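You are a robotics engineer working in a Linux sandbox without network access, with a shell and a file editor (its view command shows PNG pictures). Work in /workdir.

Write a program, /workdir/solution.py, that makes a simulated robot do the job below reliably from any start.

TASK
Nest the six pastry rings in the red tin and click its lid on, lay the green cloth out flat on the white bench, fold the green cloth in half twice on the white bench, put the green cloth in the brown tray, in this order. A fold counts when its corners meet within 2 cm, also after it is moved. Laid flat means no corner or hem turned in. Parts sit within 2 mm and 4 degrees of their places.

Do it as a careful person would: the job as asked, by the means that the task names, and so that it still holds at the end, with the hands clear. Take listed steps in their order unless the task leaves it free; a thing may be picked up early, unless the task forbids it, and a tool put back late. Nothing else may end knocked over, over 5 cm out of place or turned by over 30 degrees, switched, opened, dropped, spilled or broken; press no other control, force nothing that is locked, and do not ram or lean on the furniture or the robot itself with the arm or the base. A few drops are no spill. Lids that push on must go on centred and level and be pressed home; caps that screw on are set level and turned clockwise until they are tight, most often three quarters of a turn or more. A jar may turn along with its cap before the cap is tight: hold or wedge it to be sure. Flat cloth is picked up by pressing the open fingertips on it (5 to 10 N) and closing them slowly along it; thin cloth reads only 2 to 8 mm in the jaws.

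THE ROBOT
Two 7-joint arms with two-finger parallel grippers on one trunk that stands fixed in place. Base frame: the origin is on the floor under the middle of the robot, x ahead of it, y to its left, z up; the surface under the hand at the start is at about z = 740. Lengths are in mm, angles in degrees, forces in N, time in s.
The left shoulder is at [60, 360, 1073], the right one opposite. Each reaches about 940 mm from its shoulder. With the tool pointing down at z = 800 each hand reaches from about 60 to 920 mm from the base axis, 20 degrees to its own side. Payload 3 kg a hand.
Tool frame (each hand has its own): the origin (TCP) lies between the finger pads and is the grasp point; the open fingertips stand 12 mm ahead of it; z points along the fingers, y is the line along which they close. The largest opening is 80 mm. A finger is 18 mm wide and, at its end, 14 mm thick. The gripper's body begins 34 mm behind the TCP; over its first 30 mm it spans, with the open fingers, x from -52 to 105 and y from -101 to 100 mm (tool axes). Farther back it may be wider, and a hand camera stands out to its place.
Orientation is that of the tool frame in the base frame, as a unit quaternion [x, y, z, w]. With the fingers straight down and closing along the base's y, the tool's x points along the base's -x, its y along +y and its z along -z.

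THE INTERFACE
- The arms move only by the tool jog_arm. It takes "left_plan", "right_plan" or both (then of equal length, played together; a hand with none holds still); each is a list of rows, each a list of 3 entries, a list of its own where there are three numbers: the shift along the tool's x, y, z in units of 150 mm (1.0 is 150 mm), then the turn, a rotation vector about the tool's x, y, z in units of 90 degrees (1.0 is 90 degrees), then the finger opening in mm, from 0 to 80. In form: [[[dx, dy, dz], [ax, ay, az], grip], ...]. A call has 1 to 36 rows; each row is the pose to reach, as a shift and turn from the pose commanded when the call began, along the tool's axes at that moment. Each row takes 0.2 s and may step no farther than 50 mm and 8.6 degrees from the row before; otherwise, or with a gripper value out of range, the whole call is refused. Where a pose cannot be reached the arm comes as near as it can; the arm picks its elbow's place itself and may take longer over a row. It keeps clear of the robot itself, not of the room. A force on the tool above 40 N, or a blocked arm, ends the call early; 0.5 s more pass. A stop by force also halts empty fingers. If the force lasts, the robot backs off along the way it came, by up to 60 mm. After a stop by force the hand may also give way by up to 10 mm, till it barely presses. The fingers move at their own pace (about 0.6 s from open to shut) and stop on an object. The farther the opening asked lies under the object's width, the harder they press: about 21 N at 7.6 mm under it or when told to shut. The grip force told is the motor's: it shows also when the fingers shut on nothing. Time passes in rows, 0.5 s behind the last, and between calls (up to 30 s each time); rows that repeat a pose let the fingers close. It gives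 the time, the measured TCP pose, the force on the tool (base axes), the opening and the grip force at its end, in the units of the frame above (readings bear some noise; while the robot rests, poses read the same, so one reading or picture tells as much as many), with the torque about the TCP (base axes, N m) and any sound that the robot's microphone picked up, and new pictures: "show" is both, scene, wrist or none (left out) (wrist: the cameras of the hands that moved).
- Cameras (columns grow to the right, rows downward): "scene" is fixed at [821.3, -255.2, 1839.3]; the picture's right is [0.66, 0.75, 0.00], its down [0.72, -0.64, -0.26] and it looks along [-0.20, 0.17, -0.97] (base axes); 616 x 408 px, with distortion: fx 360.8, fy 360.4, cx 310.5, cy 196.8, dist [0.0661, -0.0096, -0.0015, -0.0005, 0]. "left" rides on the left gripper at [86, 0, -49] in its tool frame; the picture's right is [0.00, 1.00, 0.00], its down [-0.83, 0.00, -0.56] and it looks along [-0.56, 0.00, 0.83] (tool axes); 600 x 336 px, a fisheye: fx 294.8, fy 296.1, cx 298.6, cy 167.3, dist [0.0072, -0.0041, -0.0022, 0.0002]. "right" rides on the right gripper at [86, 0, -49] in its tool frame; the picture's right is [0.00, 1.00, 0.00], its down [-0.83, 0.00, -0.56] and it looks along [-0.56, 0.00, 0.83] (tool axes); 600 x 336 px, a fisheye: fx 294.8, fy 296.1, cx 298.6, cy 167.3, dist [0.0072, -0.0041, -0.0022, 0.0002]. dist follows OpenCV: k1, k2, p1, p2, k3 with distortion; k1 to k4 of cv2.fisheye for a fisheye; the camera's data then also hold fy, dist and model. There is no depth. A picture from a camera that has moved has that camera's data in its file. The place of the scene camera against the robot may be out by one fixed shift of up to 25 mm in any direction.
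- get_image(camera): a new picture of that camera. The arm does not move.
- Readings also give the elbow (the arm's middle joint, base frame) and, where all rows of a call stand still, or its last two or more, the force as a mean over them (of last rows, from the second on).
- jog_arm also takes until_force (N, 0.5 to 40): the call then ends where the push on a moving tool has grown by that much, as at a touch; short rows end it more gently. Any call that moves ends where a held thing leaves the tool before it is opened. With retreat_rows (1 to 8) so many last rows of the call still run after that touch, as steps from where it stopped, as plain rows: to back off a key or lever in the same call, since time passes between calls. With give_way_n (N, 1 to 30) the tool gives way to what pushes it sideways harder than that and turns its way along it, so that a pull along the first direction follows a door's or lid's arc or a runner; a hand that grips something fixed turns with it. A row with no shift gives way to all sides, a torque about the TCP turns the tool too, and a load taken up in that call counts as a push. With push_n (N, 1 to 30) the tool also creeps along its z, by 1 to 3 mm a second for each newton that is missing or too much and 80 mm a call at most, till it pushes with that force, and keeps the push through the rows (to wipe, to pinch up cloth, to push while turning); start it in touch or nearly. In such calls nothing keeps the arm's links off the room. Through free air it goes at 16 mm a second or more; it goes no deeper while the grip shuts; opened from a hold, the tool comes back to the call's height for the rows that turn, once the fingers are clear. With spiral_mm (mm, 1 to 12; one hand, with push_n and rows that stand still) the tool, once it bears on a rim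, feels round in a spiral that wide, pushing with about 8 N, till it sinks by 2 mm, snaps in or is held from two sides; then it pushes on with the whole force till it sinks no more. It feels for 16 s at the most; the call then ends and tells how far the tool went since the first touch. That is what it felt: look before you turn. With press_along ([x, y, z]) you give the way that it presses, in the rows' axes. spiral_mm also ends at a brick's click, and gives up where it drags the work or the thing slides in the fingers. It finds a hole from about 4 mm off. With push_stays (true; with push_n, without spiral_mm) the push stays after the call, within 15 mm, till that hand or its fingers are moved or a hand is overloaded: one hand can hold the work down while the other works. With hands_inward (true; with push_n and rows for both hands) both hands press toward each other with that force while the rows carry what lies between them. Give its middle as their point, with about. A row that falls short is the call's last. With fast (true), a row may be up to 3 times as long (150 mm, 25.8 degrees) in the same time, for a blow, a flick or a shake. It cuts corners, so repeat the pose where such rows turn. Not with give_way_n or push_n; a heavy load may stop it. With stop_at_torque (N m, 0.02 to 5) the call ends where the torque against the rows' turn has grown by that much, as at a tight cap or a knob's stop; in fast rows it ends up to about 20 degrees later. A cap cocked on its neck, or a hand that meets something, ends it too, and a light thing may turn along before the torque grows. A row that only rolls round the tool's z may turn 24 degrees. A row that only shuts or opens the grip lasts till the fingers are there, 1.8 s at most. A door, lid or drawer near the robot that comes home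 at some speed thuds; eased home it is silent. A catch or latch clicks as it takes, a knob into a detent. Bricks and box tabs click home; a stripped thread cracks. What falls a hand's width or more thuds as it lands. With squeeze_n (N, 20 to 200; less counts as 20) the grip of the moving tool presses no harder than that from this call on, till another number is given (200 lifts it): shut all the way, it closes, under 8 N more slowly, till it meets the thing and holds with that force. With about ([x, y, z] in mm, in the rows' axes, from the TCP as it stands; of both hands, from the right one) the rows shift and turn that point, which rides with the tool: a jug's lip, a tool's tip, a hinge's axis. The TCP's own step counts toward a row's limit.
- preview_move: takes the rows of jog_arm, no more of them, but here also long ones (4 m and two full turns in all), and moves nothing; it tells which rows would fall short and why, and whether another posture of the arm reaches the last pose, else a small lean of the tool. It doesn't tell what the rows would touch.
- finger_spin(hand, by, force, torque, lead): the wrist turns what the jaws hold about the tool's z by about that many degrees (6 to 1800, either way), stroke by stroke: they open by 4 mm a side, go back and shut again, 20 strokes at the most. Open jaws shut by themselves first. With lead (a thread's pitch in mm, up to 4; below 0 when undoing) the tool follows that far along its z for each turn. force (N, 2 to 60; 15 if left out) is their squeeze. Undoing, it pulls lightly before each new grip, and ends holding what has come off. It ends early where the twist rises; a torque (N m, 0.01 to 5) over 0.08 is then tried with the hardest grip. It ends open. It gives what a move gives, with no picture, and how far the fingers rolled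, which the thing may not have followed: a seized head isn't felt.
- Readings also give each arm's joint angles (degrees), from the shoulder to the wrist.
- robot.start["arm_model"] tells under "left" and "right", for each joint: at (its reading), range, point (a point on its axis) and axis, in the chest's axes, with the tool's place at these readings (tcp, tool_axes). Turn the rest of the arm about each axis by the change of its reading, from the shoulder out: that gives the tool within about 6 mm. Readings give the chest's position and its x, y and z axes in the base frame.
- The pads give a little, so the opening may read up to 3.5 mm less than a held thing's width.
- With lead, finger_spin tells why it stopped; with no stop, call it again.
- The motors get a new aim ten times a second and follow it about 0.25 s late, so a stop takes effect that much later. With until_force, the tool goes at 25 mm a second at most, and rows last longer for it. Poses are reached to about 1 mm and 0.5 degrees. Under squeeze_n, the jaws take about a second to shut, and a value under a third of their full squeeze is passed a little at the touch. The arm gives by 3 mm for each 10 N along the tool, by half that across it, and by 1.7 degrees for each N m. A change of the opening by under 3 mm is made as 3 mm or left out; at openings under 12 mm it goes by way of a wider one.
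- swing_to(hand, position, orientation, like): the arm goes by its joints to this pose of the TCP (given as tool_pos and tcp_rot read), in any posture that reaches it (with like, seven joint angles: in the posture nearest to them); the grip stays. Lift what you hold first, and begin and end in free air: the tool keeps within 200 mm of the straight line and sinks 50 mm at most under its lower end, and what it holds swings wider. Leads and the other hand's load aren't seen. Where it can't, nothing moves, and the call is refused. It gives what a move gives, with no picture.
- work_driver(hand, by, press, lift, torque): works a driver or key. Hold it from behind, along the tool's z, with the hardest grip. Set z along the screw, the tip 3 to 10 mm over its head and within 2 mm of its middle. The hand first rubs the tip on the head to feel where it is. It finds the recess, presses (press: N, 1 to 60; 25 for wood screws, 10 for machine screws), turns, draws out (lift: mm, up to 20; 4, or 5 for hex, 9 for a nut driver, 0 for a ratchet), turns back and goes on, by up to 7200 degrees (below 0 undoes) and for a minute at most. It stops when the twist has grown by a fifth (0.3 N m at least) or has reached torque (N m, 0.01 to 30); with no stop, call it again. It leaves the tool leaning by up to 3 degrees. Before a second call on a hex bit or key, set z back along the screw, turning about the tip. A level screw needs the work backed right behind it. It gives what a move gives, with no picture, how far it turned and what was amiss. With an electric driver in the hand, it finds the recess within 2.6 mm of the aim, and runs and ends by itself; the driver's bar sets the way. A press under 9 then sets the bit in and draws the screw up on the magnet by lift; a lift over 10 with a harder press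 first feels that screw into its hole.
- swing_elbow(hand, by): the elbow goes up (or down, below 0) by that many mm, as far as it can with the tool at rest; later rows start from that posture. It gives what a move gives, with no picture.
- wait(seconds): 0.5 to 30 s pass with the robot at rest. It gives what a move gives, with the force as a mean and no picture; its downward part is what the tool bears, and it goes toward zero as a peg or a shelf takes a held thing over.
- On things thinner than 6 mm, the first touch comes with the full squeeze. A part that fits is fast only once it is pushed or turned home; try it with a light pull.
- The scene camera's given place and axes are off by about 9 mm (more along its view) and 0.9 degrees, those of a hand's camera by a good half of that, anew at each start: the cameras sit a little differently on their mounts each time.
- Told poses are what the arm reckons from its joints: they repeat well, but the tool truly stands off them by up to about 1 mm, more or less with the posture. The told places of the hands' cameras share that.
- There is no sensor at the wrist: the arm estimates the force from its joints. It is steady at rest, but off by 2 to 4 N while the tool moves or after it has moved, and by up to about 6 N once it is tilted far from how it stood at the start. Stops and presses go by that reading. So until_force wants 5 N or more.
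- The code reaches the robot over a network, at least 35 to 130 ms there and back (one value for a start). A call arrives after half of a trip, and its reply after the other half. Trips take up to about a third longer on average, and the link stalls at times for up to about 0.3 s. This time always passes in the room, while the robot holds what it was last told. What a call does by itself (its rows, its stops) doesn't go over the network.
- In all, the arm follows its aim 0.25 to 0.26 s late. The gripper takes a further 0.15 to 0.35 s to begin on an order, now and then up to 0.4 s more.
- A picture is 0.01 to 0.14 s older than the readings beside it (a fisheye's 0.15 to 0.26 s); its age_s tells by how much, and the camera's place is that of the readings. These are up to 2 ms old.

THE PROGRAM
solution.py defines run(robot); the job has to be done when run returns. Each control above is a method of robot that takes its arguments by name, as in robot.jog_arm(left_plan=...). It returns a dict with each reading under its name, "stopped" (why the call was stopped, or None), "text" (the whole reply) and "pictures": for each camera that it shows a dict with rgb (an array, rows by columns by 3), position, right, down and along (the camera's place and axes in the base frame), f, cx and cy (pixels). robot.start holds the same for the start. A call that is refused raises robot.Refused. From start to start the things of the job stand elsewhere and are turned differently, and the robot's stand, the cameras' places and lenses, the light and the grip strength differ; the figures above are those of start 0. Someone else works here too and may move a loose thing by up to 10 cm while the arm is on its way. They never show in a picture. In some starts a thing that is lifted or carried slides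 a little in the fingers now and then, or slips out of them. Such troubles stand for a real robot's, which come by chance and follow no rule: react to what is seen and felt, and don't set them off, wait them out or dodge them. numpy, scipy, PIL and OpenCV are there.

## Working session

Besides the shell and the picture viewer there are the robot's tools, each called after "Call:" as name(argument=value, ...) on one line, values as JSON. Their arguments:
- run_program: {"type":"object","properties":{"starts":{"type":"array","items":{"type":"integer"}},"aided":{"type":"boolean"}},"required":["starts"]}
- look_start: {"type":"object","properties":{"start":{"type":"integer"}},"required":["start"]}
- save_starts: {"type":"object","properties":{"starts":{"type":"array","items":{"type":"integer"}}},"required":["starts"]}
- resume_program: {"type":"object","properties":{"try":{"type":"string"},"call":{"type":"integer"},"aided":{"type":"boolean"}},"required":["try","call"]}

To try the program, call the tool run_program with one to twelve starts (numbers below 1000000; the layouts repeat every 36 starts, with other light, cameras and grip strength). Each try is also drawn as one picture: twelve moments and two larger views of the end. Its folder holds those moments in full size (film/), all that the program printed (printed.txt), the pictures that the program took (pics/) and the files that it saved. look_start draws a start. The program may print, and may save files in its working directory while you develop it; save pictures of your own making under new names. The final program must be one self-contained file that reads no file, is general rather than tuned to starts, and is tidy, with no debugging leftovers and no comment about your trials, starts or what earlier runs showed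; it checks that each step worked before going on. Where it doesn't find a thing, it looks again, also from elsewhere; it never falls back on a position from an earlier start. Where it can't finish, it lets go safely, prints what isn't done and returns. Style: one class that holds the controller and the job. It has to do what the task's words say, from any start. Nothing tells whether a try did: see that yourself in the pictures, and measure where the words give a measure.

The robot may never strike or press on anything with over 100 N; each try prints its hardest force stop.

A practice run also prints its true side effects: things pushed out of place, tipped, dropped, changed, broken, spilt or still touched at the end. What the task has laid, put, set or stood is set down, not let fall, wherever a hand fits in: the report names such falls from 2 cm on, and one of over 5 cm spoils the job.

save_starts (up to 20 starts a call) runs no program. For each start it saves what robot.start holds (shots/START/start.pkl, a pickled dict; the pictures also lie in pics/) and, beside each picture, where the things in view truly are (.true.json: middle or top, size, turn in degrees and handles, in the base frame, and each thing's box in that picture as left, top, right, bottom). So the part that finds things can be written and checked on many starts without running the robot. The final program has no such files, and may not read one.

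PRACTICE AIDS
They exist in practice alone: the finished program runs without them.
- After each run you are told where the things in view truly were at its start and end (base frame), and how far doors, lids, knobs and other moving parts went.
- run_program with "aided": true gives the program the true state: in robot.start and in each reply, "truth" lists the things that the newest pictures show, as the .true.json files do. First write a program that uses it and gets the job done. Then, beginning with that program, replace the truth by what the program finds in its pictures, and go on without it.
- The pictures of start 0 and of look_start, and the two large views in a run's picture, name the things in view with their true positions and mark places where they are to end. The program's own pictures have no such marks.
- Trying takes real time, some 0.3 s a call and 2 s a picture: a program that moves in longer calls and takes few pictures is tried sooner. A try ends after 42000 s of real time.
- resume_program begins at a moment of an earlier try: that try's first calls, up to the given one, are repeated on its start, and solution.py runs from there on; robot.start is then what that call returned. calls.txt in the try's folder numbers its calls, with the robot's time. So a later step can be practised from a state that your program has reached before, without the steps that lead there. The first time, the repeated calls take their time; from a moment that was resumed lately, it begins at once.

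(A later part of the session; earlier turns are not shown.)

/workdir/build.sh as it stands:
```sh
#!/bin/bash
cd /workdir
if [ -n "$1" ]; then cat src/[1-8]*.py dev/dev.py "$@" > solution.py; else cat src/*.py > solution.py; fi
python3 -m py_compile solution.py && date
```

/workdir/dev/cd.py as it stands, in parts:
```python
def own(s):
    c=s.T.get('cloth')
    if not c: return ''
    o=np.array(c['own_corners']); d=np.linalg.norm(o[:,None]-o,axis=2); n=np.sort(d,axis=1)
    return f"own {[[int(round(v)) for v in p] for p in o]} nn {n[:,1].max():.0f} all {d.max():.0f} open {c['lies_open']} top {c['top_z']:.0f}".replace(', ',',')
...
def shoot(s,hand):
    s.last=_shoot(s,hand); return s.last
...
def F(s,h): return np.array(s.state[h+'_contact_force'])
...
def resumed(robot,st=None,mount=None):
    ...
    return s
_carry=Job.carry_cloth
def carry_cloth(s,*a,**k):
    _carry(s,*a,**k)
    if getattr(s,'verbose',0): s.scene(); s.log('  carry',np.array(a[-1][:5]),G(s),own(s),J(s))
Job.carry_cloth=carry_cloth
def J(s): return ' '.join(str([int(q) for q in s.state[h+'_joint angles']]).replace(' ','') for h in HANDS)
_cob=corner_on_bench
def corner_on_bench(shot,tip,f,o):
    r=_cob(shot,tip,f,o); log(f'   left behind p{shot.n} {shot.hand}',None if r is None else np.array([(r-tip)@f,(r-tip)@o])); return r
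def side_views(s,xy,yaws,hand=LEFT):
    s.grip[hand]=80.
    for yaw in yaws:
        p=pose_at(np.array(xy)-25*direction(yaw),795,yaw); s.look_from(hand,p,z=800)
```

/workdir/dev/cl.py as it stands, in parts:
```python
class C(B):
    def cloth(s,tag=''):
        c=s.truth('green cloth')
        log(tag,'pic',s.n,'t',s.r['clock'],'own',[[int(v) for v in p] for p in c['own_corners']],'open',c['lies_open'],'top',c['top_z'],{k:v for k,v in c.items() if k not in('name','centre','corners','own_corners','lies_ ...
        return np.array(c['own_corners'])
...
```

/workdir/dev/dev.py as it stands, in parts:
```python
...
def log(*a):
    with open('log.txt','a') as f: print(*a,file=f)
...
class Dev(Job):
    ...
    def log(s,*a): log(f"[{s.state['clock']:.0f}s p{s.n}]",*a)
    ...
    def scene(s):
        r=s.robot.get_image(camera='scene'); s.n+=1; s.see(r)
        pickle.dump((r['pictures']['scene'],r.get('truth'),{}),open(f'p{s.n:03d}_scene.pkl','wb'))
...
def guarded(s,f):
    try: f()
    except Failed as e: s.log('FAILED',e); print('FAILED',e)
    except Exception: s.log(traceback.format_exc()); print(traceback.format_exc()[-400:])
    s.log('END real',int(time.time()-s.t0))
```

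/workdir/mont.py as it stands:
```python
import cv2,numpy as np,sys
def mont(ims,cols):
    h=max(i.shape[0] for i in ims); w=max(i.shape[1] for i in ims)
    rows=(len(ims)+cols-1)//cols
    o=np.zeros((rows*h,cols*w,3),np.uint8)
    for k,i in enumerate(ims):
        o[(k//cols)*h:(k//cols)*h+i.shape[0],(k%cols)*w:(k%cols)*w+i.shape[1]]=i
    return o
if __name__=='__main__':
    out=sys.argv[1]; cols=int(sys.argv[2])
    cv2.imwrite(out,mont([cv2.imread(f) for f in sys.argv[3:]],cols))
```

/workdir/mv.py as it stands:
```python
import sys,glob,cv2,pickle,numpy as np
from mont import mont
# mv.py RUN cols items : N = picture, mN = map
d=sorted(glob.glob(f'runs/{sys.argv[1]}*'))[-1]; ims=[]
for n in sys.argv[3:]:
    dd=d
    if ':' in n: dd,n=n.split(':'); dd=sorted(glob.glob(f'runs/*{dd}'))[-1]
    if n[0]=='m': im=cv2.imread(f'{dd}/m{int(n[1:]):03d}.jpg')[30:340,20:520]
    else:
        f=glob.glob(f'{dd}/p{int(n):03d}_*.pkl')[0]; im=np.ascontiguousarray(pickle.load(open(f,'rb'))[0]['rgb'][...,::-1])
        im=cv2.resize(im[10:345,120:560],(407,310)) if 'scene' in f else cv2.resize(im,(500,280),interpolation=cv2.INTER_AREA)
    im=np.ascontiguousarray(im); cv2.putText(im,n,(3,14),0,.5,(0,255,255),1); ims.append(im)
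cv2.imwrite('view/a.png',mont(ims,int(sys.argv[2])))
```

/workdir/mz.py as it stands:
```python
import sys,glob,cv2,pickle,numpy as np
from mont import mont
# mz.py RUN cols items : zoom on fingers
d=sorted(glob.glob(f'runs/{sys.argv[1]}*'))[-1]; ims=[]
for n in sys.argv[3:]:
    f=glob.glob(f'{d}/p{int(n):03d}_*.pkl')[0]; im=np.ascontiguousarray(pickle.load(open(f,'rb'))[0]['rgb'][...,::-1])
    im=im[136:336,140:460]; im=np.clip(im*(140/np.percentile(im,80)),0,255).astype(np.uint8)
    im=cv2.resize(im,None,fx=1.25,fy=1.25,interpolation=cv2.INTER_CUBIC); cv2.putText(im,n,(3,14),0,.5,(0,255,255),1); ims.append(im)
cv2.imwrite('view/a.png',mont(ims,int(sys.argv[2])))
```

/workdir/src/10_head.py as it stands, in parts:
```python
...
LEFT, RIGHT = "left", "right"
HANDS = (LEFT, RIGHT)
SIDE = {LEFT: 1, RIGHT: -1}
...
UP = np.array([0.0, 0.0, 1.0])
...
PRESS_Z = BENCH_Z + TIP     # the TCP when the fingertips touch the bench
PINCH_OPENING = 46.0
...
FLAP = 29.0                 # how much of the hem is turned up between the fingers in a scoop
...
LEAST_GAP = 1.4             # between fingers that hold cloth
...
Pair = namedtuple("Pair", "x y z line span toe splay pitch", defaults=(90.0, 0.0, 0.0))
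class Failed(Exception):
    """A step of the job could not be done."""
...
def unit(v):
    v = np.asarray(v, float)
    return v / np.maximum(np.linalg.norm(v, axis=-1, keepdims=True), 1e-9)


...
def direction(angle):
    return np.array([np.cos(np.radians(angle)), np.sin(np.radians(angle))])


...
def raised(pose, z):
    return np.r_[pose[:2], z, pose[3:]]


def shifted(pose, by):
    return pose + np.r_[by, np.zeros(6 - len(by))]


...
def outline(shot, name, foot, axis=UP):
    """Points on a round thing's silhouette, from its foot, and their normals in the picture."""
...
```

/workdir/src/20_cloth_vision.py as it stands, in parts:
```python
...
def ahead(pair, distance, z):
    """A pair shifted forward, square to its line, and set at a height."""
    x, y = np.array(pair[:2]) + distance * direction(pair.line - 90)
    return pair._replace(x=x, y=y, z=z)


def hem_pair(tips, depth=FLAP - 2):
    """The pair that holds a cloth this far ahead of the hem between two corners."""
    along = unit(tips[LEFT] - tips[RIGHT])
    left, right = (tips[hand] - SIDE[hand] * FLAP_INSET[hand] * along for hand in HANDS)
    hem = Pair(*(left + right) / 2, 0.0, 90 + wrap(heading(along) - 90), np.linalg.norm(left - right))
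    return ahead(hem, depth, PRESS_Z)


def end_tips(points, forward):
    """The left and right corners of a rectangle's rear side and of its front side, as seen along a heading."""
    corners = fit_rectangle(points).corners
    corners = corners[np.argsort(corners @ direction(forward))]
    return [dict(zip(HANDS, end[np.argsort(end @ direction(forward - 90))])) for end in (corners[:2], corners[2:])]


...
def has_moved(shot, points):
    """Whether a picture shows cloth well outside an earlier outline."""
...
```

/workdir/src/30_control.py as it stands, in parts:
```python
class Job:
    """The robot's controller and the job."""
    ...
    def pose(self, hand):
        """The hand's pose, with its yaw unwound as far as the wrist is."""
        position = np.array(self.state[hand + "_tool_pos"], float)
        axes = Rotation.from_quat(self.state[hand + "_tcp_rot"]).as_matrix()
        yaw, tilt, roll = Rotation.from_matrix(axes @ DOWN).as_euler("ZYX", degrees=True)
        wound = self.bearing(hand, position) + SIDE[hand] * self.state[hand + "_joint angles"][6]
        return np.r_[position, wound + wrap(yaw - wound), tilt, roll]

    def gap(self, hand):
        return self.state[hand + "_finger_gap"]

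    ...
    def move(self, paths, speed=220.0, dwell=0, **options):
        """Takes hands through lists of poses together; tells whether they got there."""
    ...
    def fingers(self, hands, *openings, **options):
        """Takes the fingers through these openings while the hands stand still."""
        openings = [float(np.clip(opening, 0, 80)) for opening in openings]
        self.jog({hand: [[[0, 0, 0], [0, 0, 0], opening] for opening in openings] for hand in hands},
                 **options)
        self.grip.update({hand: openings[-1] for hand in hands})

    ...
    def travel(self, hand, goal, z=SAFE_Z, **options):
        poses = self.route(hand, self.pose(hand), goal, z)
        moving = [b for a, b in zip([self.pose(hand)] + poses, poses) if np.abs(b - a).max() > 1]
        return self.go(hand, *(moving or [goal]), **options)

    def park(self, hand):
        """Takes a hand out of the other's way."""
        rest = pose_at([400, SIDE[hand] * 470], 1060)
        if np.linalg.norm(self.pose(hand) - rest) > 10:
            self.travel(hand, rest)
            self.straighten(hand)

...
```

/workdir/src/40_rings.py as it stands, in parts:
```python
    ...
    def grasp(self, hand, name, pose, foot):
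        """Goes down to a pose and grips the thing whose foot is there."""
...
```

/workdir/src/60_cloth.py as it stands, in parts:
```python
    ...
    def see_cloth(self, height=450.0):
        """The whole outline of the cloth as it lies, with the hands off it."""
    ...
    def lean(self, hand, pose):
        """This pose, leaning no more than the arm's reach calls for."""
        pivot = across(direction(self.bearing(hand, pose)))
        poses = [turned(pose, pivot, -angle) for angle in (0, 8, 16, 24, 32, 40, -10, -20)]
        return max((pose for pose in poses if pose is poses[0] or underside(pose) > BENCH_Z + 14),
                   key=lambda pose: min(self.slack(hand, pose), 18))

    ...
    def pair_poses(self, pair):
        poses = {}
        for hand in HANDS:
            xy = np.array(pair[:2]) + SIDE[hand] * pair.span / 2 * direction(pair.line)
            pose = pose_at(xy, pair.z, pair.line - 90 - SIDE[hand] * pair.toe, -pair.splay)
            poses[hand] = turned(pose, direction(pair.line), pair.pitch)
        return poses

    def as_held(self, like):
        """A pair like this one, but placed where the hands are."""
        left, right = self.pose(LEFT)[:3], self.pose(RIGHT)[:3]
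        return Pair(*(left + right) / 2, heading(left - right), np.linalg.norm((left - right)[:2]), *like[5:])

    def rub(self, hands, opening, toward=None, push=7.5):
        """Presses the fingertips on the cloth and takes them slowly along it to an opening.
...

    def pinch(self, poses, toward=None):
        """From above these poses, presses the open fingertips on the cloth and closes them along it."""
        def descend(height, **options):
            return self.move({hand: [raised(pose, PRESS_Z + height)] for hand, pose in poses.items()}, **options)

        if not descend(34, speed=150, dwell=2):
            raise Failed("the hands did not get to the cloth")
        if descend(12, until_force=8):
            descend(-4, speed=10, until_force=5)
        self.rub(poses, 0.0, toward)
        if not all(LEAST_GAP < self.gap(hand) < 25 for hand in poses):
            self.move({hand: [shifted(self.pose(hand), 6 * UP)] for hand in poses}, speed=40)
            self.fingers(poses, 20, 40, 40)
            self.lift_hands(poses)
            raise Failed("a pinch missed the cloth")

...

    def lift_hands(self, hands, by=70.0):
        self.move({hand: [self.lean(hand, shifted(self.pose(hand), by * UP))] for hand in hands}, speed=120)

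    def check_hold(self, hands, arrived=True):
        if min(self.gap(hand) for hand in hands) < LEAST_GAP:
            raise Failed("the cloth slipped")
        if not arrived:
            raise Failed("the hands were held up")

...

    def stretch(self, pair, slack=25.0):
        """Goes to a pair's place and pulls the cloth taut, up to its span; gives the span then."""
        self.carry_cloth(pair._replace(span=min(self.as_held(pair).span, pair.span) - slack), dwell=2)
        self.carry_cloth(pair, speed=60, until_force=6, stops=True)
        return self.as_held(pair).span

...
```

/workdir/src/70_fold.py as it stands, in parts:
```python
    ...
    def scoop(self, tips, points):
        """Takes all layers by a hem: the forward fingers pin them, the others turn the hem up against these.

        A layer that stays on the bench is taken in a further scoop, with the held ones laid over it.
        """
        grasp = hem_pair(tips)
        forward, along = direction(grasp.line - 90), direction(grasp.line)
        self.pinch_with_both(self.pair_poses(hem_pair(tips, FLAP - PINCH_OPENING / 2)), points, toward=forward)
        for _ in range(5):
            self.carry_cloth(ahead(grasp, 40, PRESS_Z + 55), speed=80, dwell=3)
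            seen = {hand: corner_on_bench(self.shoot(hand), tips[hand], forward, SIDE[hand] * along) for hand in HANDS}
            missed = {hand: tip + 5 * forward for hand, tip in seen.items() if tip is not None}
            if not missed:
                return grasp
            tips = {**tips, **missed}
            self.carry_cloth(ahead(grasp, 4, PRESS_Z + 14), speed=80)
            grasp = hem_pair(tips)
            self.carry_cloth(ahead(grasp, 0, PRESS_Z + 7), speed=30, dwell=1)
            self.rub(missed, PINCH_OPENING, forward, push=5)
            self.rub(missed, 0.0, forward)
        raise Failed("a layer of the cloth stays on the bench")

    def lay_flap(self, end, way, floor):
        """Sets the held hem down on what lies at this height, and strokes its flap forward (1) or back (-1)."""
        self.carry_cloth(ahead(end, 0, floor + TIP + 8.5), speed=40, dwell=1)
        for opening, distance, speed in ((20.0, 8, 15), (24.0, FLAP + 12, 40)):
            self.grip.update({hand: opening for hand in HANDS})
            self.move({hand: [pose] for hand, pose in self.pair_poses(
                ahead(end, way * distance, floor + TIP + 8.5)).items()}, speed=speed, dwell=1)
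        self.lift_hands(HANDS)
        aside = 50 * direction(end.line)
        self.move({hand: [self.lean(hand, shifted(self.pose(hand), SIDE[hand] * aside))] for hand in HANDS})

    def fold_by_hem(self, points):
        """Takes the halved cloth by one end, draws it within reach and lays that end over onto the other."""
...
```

```bash
cd /workdir && cat > dev/c4.py <<'EOF'
def rel(s,tips,f,al):
    o=oc(s); return ' '.join(str(np.round([(p[:2]-tips[LEFT])@f,(p[:2]-tips[LEFT])@al,p[2]-740]).astype(int)) for p in o)+' | '+' '.join(f"{np.array([(s.pose(h)[:2]-tips[h])@f,(s.pose(h)[:2]-tips[h])@al,s.pose(h)[2]-752])} g{s.gap(h)} F{np.array([F(s,h)[:2]@f,F(s,h)[:2]@al,F(s,h)[2]])}" for h in HANDS)
def exp(s):
    pts=s.see_cloth(); tips,front=end_tips(pts,60.); grasp=hem_pair(tips); f,al=direction(grasp.line-90),direction(grasp.line)
    poses=s.pair_poses(hem_pair(tips,FLAP-23))
    for h in (RIGHT,LEFT):
        s.grip[h]=46.; s.travel(h,raised(shifted(poses[h],SIDE[h]*70*al),880))
    s.move({h:[raised(p,840),raised(p,786)] for h,p in poses.items()},dwell=2); log('above',rel(s,tips,f,al))
    s.move({h:[raised(p,764)] for h,p in poses.items()},until_force=8); s.move({h:[raised(p,748)] for h,p in poses.items()},until_force=5,speed=10); log('touch',rel(s,tips,f,al))
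    for h in HANDS:
        for g in (46,34,26,18,10,0):
            s.rub([h],float(g),f); n=s.shoot(h).n; log(h,g,n,rel(s,tips,f,al))
def run(robot):
    s=resumed(robot,27); guarded(s,lambda:exp(s))
EOF
./build.sh dev/cd.py dev/c4.py
```

```text
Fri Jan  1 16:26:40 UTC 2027
```

Call:
resume_program(try="031_start27", call=367, aided=true)

```text
start 27: the program ran to its end; ended at 676 s after 6 calls; force stops 0; side effects: none; picture: runs/049_start27/film.png
truly, at the start (base frame, mm): red tin middle [520.0, 266.0, 750.0], turned -20.0 degrees; purple pastry ring middle [623.0, 287.0, 755.0], turned 5.0 degrees; green pastry ring middle [376.0, 263.0, 755.0], turned -68.0 degrees; yellow pastry ring middle [446.0, 399.0, 755.0], turned -130.0 degrees; orange pastry ring middle [666.0, 416.0, 755.0], turned 42.0 degrees; pink pastry ring middle [537.0, 479.0, 755.0], turned 57.0 degrees; teal pastry ring middle [602.0, 146.0, 755.0], turned 48.0 degrees; red tin lid middle [747.0, 204.0, 764.0], turned -171.0 degrees; green cloth middle [585.0, -75.0, 760.0], its own corners [[497.0, 20.0, 741.0], [618.0, -23.0, 741.0], [642.0, -65.0, 760.0], [501.0, -171.0, 742.0]], 22% lying open; white bench top [660.0, -10.0, 740.0], turned -90.0 degrees; shift tray top [520.0, -410.0, 744.0], turned -90.0 degrees; brown tray middle [520.0, -410.0, 755.0], turned -90.0 degrees
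truly, at the end (base frame, mm): red tin middle [523.0, 465.0, 750.0], turned -26.0 degrees; red tin lid middle [523.0, 465.0, 774.0], turned -176.0 degrees; green cloth middle [601.0, 104.0, 742.0], its own corners [[598.0, 315.0, 742.0], [414.0, 18.0, 741.0], [404.0, 10.0, 744.0], [585.0, 316.0, 743.0]], 52% lying open; white bench top [660.0, -10.0, 740.0], turned -90.0 degrees; shift tray top [520.0, -410.0, 744.0], turned -90.0 degrees; brown tray middle [520.0, -410.0, 755.0], turned -90.0 degrees
ution.py", line 1854, in rel
    o=oc(s); return ' '.join(str(np.round([(p[:2]-tips[LEFT])@f,(p[:2]-tips[LEFT])@al,p[2]-740]).astype(int)) for p in o)+' | '+' '.join(f"{np.array([(s.pose(h)[:2]-tips[h])@f,(s.pose(h)[:2]-tips[h])@al,s.pose(h)[2]-752])} g{s.gap(h)} F{np.array([F(s,h)[:2]@f,F(s,h)[:2]@al,F(s,h)[2]])}" for h in HANDS)
      ^^
NameError: name 'oc' is not defined. Did you mean: 'oct'?
```

```bash
cd /workdir && cut -c1-240 runs/049*/log.txt | grep -v pinch; python3 mz.py 049 4 $(grep -E "^(left|right) " runs/049*/log.txt | awk '{print $3}')
```

```text
[666s p2] cloth_outline area 90 (620,-121 a86 b4) (804,190 a84 b2) (585,312 a98 b5) (404,10 a89 b2)
      mid [603.2  97.8] ax 59 L [361.7 352. ] B [251.3 253.2] rough 9 blunt 4
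      own [[598,315,742],[414,18,741],[404,10,744],[585,316,743]] nn 13 all 361 open 0.52 top 753
[676s p2] Traceback (most recent call last):
  File "solution.py", line 1784, in guarded
    try: f()
         ~^^
  File "solution.py", line 1866, in <lambda>
    s=resumed(robot,27); guarded(s,lambda:exp(s))
                                          ~~~^^^
  File "solution.py", line 1860, in exp
    s.move({h:[raised(p,840),raised(p,786)] for h,p in poses.items()},dwell=2); log('above',rel(s,tips,f,al))
                                                                                            ~~~^^^^^^^^^^^^^
  File "solution.py", line 1854, in rel
    o=oc(s); return ' '.join(str(np.round([(p[:2]-tips[LEFT])@f,(p[:2]-tips[LEFT])@al,p[2]-740]).astype(int)) for p in o)+' | '+' '.join(f"{np.array([(s.pose(h)[:2]-tips[h])@f,(s.pose(h)[:2]-tips[h])@al,s.pose(h)[2]-752])} g{s.gap(h)} F{np.
      ^^
NameError: name 'oc' is not defined. Did you mean: 'oct'?

[676s p2] END real 13Traceback (most recent call last):
  File "/workdir/mz.py", line 9, in <module>
    cv2.imwrite('view/a.png',mont(ims,int(sys.argv[2])))
                             ~~~~^^^^^^^^^^^^^^^^^^^^^^
  File "/workdir/mont.py", line 3, in mont
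    h=max(i.shape[0] for i in ims); w=max(i.shape[1] for i in ims)
ValueError: max() iterable argument is empty
```

View /workdir/view/a.png

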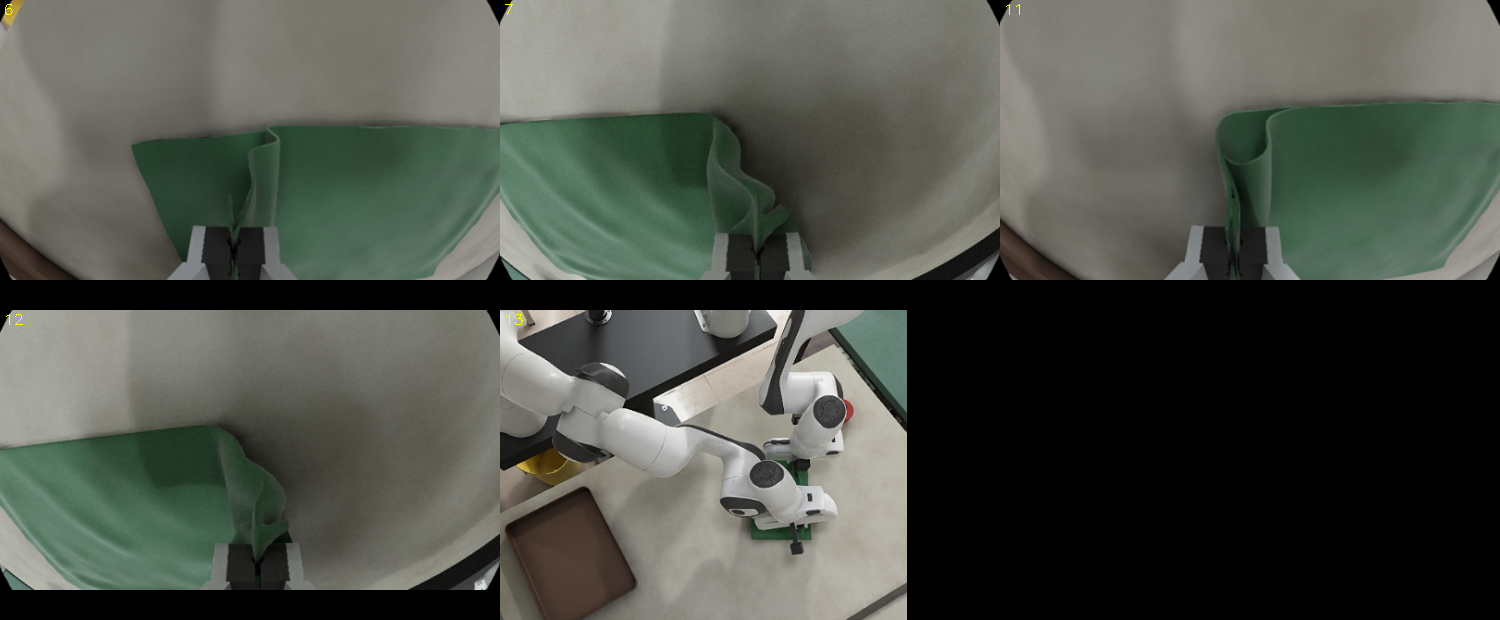

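```bash
cd /workdir && echo "def oc(s): s.scene(); return np.array(s.T['cloth']['own_corners'])" >> dev/cd.py && ./build.sh dev/cd.py dev/c4.py && python3 -m pyflakes solution.py 2>/dev/null | grep -i undefined
```

```text
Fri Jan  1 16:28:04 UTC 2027
```

Call:
resume_program(try="031_start27", call=367, aided=true)

```text
start 27: the program ran to its end; ended at 715 s after 46 calls; force stops 0; side effects: dough cloth is still touched; picture: runs/050_start27/film.png
truly, at the start (base frame, mm): red tin middle [520.0, 266.0, 750.0], turned -20.0 degrees; purple pastry ring middle [623.0, 287.0, 755.0], turned 5.0 degrees; green pastry ring middle [376.0, 263.0, 755.0], turned -68.0 degrees; yellow pastry ring middle [446.0, 399.0, 755.0], turned -130.0 degrees; orange pastry ring middle [666.0, 416.0, 755.0], turned 42.0 degrees; pink pastry ring middle [537.0, 479.0, 755.0], turned 57.0 degrees; teal pastry ring middle [602.0, 146.0, 755.0], turned 48.0 degrees; red tin lid middle [747.0, 204.0, 764.0], turned -171.0 degrees; green cloth middle [585.0, -75.0, 760.0], its own corners [[497.0, 20.0, 741.0], [618.0, -23.0, 741.0], [642.0, -65.0, 760.0], [501.0, -171.0, 742.0]], 22% lying open; white bench top [660.0, -10.0, 740.0], turned -90.0 degrees; shift tray top [520.0, -410.0, 744.0], turned -90.0 degrees; brown tray middle [520.0, -410.0, 755.0], turned -90.0 degrees
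truly, at the end (base frame, mm): red tin middle [523.0, 465.0, 750.0], turned -26.0 degrees; red tin lid middle [523.0, 465.0, 774.0], turned -176.0 degrees; green cloth middle [601.0, 104.0, 742.0], its own corners [[598.0, 314.0, 742.0], [418.0, 19.0, 741.0], [427.0, 26.0, 756.0], [584.0, 314.0, 743.0]], 50% lying open; white bench top [660.0, -10.0, 740.0], turned -90.0 degrees; shift tray top [520.0, -410.0, 744.0], turned -90.0 degrees; brown tray middle [520.0, -410.0, 755.0], turned -90.0 degrees
```

```bash
cd /workdir && cut -c1-240 runs/050*/log.txt | grep -v pinch; python3 mz.py 050 4 $(grep -E "^(left|right) " runs/050*/log.txt | awk '{print $3}')
```

```text
[666s p2] cloth_outline area 90 (404,11 a91 b2) (620,-121 a86 b4) (805,190 a83 b3) (587,317 a96 b5)
      mid [604.2  99.3] ax 59 L [362.5 357.2] B [252.1 252.8] rough 4 blunt 5
      own [[598,315,742],[414,18,741],[404,10,744],[585,316,743]] nn 13 all 361 open 0.52 top 753
above [361  -6   2] [11 -4  1] [-1  0  4] [355   5   3] | [  6.7 -24.4  33.3] g46.2 F[1.4 1.7 2.5] [ 6.4 32.2 34. ] g46.0 F[-0.1 -2.   0.3]
touch [361  -6   2] [11 -4  1] [-1  0  4] [355   5   3] | [  5.1 -24.4   4.1] g46.2 F[-0.2  1.5  2.9] [ 6.3 32.3  2.8] g46.0 F[ 1.  -0.1  1.8]
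left 46 5 [361  -6   2] [11 -4  1] [ 0 -1  6] [355   5   3] | [  5.6 -24.1   3.5] g46.2 F[-0.9  1.8  7. ] [ 6.1 32.4  2.9] g46.0 F[ 1.1 -0.1  1.5]
left 34 7 [361  -6   2] [10 -5  1] [-1  0  5] [353   6   2] | [ 11.  -24.    3.5] g34.1 F[-3.6  0.6  7.2] [ 6.2 32.3  2.9] g46.0 F[ 1.  -0.2  1.6]
left 26 9 [361  -6   2] [12 -5  1] [ 2 -2  9] [353   6   2] | [ 15.9 -24.3   3.5] g25.7 F[-3.  -0.2  6.3] [ 6.2 32.3  2.9] g46.0 F[1.2 0.  1.5]
left 18 11 [361  -6   2] [11 -9  1] [10 -9 16] [353   6   2] | [ 18.7 -24.6   3.4] g18.0 F[-3.6  0.1  8.3] [ 6.2 32.4  2.9] g46.0 F[ 1.1 -0.1  1.4]
left 10 13 [361  -6   2] [15 -8  1] [ 22 -11  16] [353   7   2] | [ 22.7 -24.4   3.6] g9.5 F[-4.3 -0.3  7.2] [ 6.1 32.4  2.9] g46.0 F[1.2 0.1 1.5]
left 0 15 [361  -6   2] [14 -7  1] [ 25 -11  16] [353   7   2] | [ 25.3 -24.5   3.2] g1.5 F[-2.3 -0.   7.5] [ 6.2 32.4  2.9] g46.0 F[1.  0.3 1.4]
right 46 17 [361  -6   2] [14 -7  1] [ 25 -11  16] [353   7   2] | [ 25.3 -24.5   3.2] g1.5 F[-2.7 -0.   8.7] [ 6.5 32.1  2.4] g46.0 F[0.3 1.4 7.9]
right 34 19 [360  -7   2] [14 -7  1] [ 25 -11  16] [352   5   2] | [ 25.3 -24.5   3.2] g1.5 F[-2.9 -0.1  8.6] [12.9 31.6  2.6] g33.2 F[-1.7  2.   9.5]
right 26 21 [360  -7   2] [14 -7  1] [ 25 -11  16] [352   5   2] | [ 25.3 -24.5   3.2] g1.5 F[-2.7  0.1  8.6] [15.6 31.8  2.7] g26.2 F[-0.8  1.1  7.5]
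right 18 23 [360  -7   2] [14 -7  1] [ 25 -12  16] [352   5   2] | [ 25.3 -24.5   3.2] g1.5 F[-2.7  0.4  8.4] [19.6 31.5  2.7] g17.6 F[-1.6  0.4  7.2]
right 10 25 [360  -7   2] [14 -7  1] [ 25 -11  16] [352   5   2] | [ 25.3 -24.5   3.2] g1.5 F[-2.3  0.6  8.9] [23.3 31.9  2.6] g9.5 F[-1.2 -0.1  8. ]
right 0 27 [360  -7   2] [14 -7  1] [ 25 -12  16] [352   5   3] | [ 25.3 -24.5   3.2] g1.5 F[-2.5  0.8  9.1] [25.9 31.8  3.1] g4.8 F[-0.9  0.5  7.2]
[714s p28] END real 278
```

View /workdir/view/a.png

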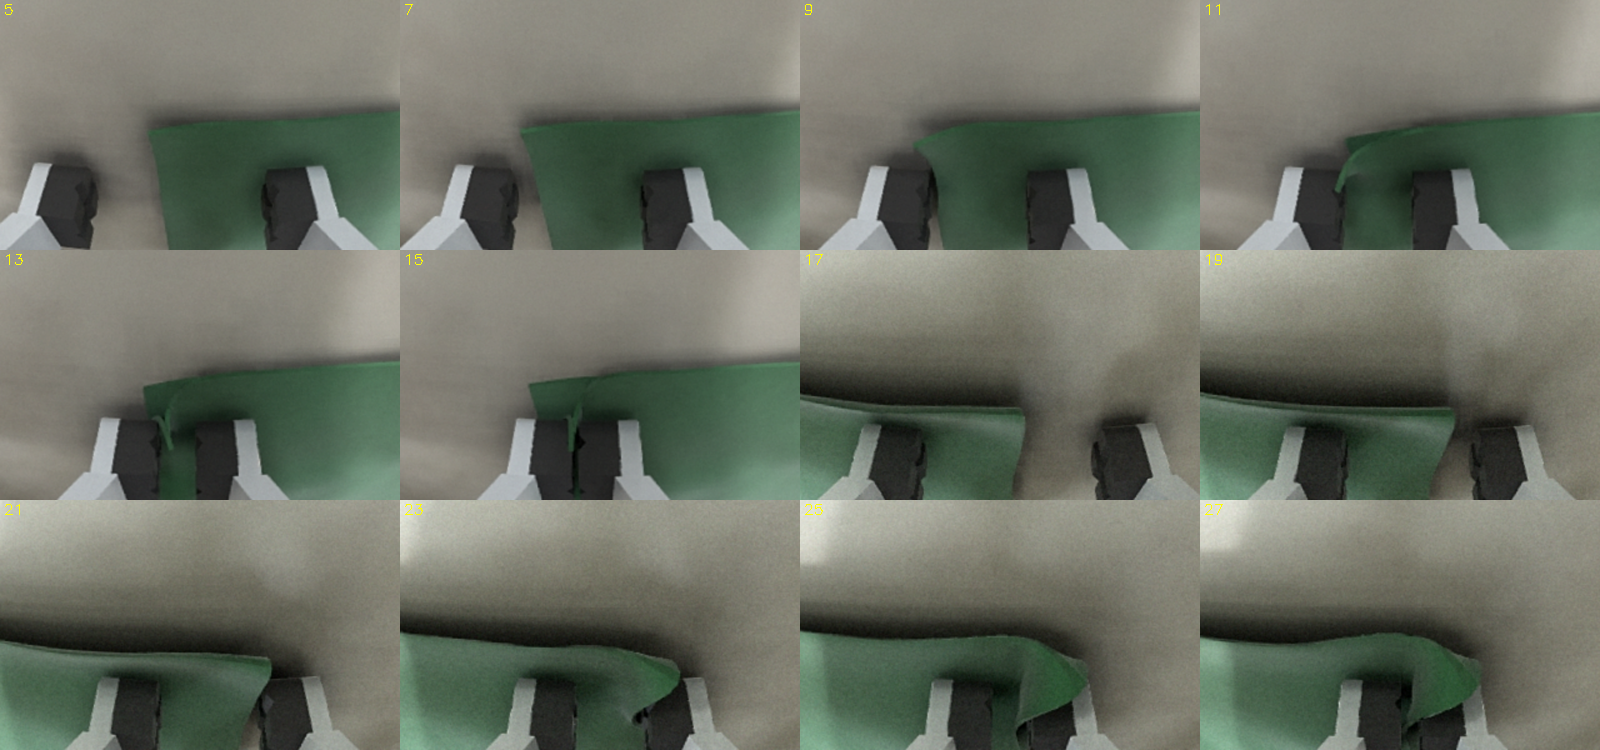

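```bash
cd /workdir
python3 - <<'EOF'
p='src/60_cloth.py'; s=open(p).read()
old=s[s.index('    def pinch(self, poses, toward=None):'):s.index('    def lift_hands(')]
new='''    def touch_down(self, poses):
        """From above these poses, sets the open fingertips on the cloth."""
        def descend(height, **options):
            return self.move({hand: [raised(pose, PRESS_Z + height)] for hand, pose in poses.items()}, **options)

        if not descend(34, speed=150, dwell=2):
            raise Failed("the hands did not get to the cloth")
        if descend(12, until_force=8):
            descend(-4, speed=10, until_force=5)

    def pinch(self, poses):
        self.touch_down(poses)
        self.rub(poses, 0.0)
        if not all(LEAST_GAP < self.gap(hand) < 25 for hand in poses):
            self.move({hand: [shifted(self.pose(hand), 6 * UP)] for hand in poses}, speed=40)
            self.fingers(poses, 20, 40, 40)
            self.lift_hands(poses)
            raise Failed("a pinch missed the cloth")

    def pinch_with(self, hand, pose, clear=830.0):
        self.grip[hand] = PINCH_OPENING
        self.travel(hand, raised(pose, clear), z=clear)
        self.pinch({hand: pose})

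    def hover(self, poses, points):
        """Takes both hands above these poses, and checks that the cloth still has this outline."""
        apart = 70 * unit((poses[LEFT] - poses[RIGHT])[:2])
        for hand in sorted(HANDS, key=lambda hand: SIDE[hand] * self.pose(hand)[1]):
            self.grip[hand] = PINCH_OPENING
            self.travel(hand, self.lean(hand, raised(shifted(poses[hand], SIDE[hand] * apart), 880)))
        self.move({hand: [raised(pose, 840)] for hand, pose in poses.items()}, dwell=2)
        if any(has_moved(self.shoot(hand), points) for hand in HANDS):
            raise Failed("the cloth has been moved")

    def pinch_with_both(self, poses, points):
        self.hover(poses, points)
        self.pinch(poses)

'''
s=s.replace(old,new)
old=s[s.index('    def carry_cloth('):s.index('    def stretch(')]
new='''    def move_pair(self, *pairs, **options):
        """Takes both hands through some pairs of poses; tells whether they got there."""
        stations = [self.as_held(pairs[0])]
        for pair in pairs:
            count = 1 + int(abs(pair.line - stations[-1].line) / 12)
            stations += [Pair(*row) for row in np.linspace(stations[-1], pair, count + 1)[1:]]
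        poses = [self.pair_poses(station) for station in stations[1:]]
        return self.move({hand: [self.lean(hand, pose[hand]) for pose in poses] for hand in HANDS}, **options)

    def carry_cloth(self, *pairs, stops=False, **options):
        self.check_hold(HANDS, self.move_pair(*pairs, **options) or stops)

'''
s=s.replace(old,new); open(p,'w').write(s)
p='src/70_fold.py'; s=open(p).read()
old=s[s.index('        grasp = hem_pair(tips)\n'):s.index('    def lay_flap(')]
new='''        grasp, missed = hem_pair(tips), HANDS
        forward, along = direction(grasp.line - 90), direction(grasp.line)
        poses = self.pair_poses(hem_pair(tips, FLAP - PINCH_OPENING / 2))
        self.hover(poses, points)
        self.touch_down(poses)
        for deeper in (5, 9, 2, 7, 12, 0):
            for hand in missed:
                self.rub([hand], 0.0, forward)
            self.move_pair(ahead(grasp, 40, PRESS_Z + 55), speed=80, dwell=3)
            seen = {hand: corner_on_bench(self.shoot(hand), tips[hand], forward, SIDE[hand] * along) for hand in HANDS}
            missed = {hand: tip + deeper * forward for hand, tip in seen.items() if tip is not None}
            if not missed:
                self.check_hold(HANDS)
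                return grasp
            self.move_pair(ahead(grasp, 4, PRESS_Z + 14), speed=80)
            tips = {**tips, **missed}
            grasp = hem_pair(tips)
            self.move_pair(ahead(grasp, 0, PRESS_Z + 7), speed=30, dwell=1)
            self.rub(missed, PINCH_OPENING, forward, push=5)
        raise Failed("a layer of the cloth stays on the bench")

'''
s=s.replace(old,new); open(p,'w').write(s)
p='dev/cd.py'; s=open(p).read()
s=s.replace('''_carry=Job.carry_cloth
def carry_cloth(s,*a,**k):
    _carry(s,*a,**k)
''','''_carry=Job.move_pair
def move_pair(s,*a,**k):
    r=_carry(s,*a,**k)
''').replace('''own(s),J(s))
Job.carry_cloth=carry_cloth''','''own(s),J(s))
    return r
Job.move_pair=move_pair''')
open(p,'w').write(s)
EOF
cat > dev/c4.py <<'EOF'
def exp(s):
    s.verbose=1
    pts=s.see_cloth(); s.fold_by_hem(pts)
    for h in HANDS: s.shoot(h)
    pts=s.see_cloth(); s.log('MARK fold2',own(s)); s.scene()
    s.park(RIGHT); o=oc(s); side_views(s,o[:,:2].mean(0),(-30,-75,-120))
def run(robot):
    s=resumed(robot,27); guarded(s,lambda:exp(s))
EOF
./build.sh dev/cd.py dev/c4.py
```

```text
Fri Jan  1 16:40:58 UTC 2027
```

Call:
resume_program(try="031_start27", call=367, aided=true)

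```text
start 27: the program ran to its end; ended at 747 s after 53 calls; force stops 0; side effects: none; picture: runs/051_start27/film.png
truly, at the start (base frame, mm): red tin middle [520.0, 266.0, 750.0], turned -20.0 degrees; purple pastry ring middle [623.0, 287.0, 755.0], turned 5.0 degrees; green pastry ring middle [376.0, 263.0, 755.0], turned -68.0 degrees; yellow pastry ring middle [446.0, 399.0, 755.0], turned -130.0 degrees; orange pastry ring middle [666.0, 416.0, 755.0], turned 42.0 degrees; pink pastry ring middle [537.0, 479.0, 755.0], turned 57.0 degrees; teal pastry ring middle [602.0, 146.0, 755.0], turned 48.0 degrees; red tin lid middle [747.0, 204.0, 764.0], turned -171.0 degrees; green cloth middle [585.0, -75.0, 760.0], its own corners [[497.0, 20.0, 741.0], [618.0, -23.0, 741.0], [642.0, -65.0, 760.0], [501.0, -171.0, 742.0]], 22% lying open; white bench top [660.0, -10.0, 740.0], turned -90.0 degrees; shift tray top [520.0, -410.0, 744.0], turned -90.0 degrees; brown tray middle [520.0, -410.0, 755.0], turned -90.0 degrees
truly, at the end (base frame, mm): red tin middle [523.0, 465.0, 750.0], turned -26.0 degrees; red tin lid middle [523.0, 465.0, 774.0], turned -176.0 degrees; green cloth middle [586.0, 91.0, 744.0], its own corners [[557.0, 231.0, 743.0], [524.0, 198.0, 757.0], [524.0, 209.0, 751.0], [540.0, 231.0, 741.0]], 27% lying open; white bench top [660.0, -10.0, 740.0], turned -90.0 degrees; shift tray top [520.0, -410.0, 744.0], turned -90.0 degrees; brown tray middle [520.0, -410.0, 755.0], turned -90.0 degrees
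```

```bash
cd /workdir && cut -c1-220 runs/051*/log.txt
```

```text
[666s p2] cloth_outline area 90 (404,11 a91 b2) (620,-121 a86 b4) (805,190 a83 b3) (587,317 a96 b5)
      mid [604.2  99.3] ax 59 L [362.5 357.2] B [252.1 252.8] rough 4 blunt 5
      own [[598,315,742],[414,18,741],[404,10,744],[585,316,743]] nn 13 all 361 open 0.52 top 753
[686s p4] pinch left [438.9  20.8 755.7 -31.5  -0.4   0.1] Fz 8 gap 3.1
[690s p4] pinch right [607.8 -81.2 754.9 148.4   0.4   0. ] Fz 9 gap 2.4
[692s p5]   carry [543.8   3.9 807.  148.5 196.8] gaps 2.2 2.2 own [[599,315,743],[421,17,741],[440,66,790],[581,312,745]] nn 72 all 347 open 0.47 top 804 [5,25,28,134,-29,25,26] [2,43,28,102,-29,41,-101]
   left behind p6 left [16. -8.]
   left behind p7 right None
[694s p8]   carry [525.  -26.8 766.  148.5 196.8] gaps 2.2 2.2 own [[599,315,743],[420,17,741],[421,36,751],[581,312,745]] nn 21 all 348 open 0.5 top 766 [12,31,24,131,-33,22,33] [1,44,25,108,-32,34,-100]
[696s p9]   carry [533.9 -24.4 759.  143.6 189.7] gaps 2.2 2.2 own [[599,315,743],[422,21,741],[438,44,744],[581,312,745]] nn 28 all 343 open 0.49 top 759 [11,33,23,129,-35,22,28] [2,44,24,108,-31,33,-96]
[704s p9] pinch left [457.5  31.3 755.5 -36.1  -0.1   0.1] Fz 7 gap 3.1
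[707s p10]   carry [557.6   7.8 807.  143.6 189.7] gaps 3.1 2.2 own [[599,315,743],[469,72,789],[463,80,793],[581,312,745]] nn 18 all 279 open 0.43 top 808 [2,27,28,132,-28,26,18] [3,43,27,101,-28,42,-98]
   left behind p11 left None
   left behind p12 right None
[707s p12] scoop 
[711s p13]   carry [515.5 -49.2 881.1 143.6 189.7] gaps 3.1 2.2 own [[545,219,743],[427,14,866],[421,21,871],[528,216,745]] nn 17 all 267 open 0.36 top 884 [5,16,36,133,-16,34,18] [-7,26,33,118,-22,41,-102]
   left behind p14 left [-39.5 -17. ]
   left behind p15 right [-15.   4.]
[715s p16]   carry [605.4 118.7 786.  144.2 189.7] gaps 3.1 2.2 own [[553,226,743],[516,181,772],[509,189,777],[535,225,745]] nn 18 all 67 open 0.27 top 790 [-5,27,23,134,-28,23,5] [16,62,26,68,-28,55,-97]
[717s p17]   carry [614.7 131.7 766.5 144.2 189.7] gaps 3.1 2.2 own [[558,229,744],[525,194,752],[518,201,757],[541,230,745]] nn 17 all 51 open 0.27 top 770 [-4,30,20,132,-30,20,5] [19,68,25,60,-28,57,-98]
[721s p17]   ! right hand out of reach, approached as far as the arm can: row 5 (row 5: the arm is stretched; short by 6.0 mm and 0.0 degrees)
[724s p17] fold_by_hem 
[734s p20] cloth_outline area 45 (432,90 a88 b4) (639,-58 a86 b4) (743,86 a90 b3) (543,230 a116 b3)
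      mid [589.5  89.2] ax -37 L [254.6 250.7] B [177.2 187.9] rough 9 blunt 13
      own [[557,231,743],[524,198,757],[524,209,751],[540,231,741]] nn 17 all 49 open 0.27 top 762
[734s p20] MARK fold2 own [[557,231,743],[524,198,757],[524,209,751],[540,231,741]] nn 17 all 49 open 0.27 top 762
[747s p25] END real 417
```

```bash
cd /workdir && python3 mv.py 051 3 11 14 15 18 19 20 23 24 25
```

```text
(no output)
```

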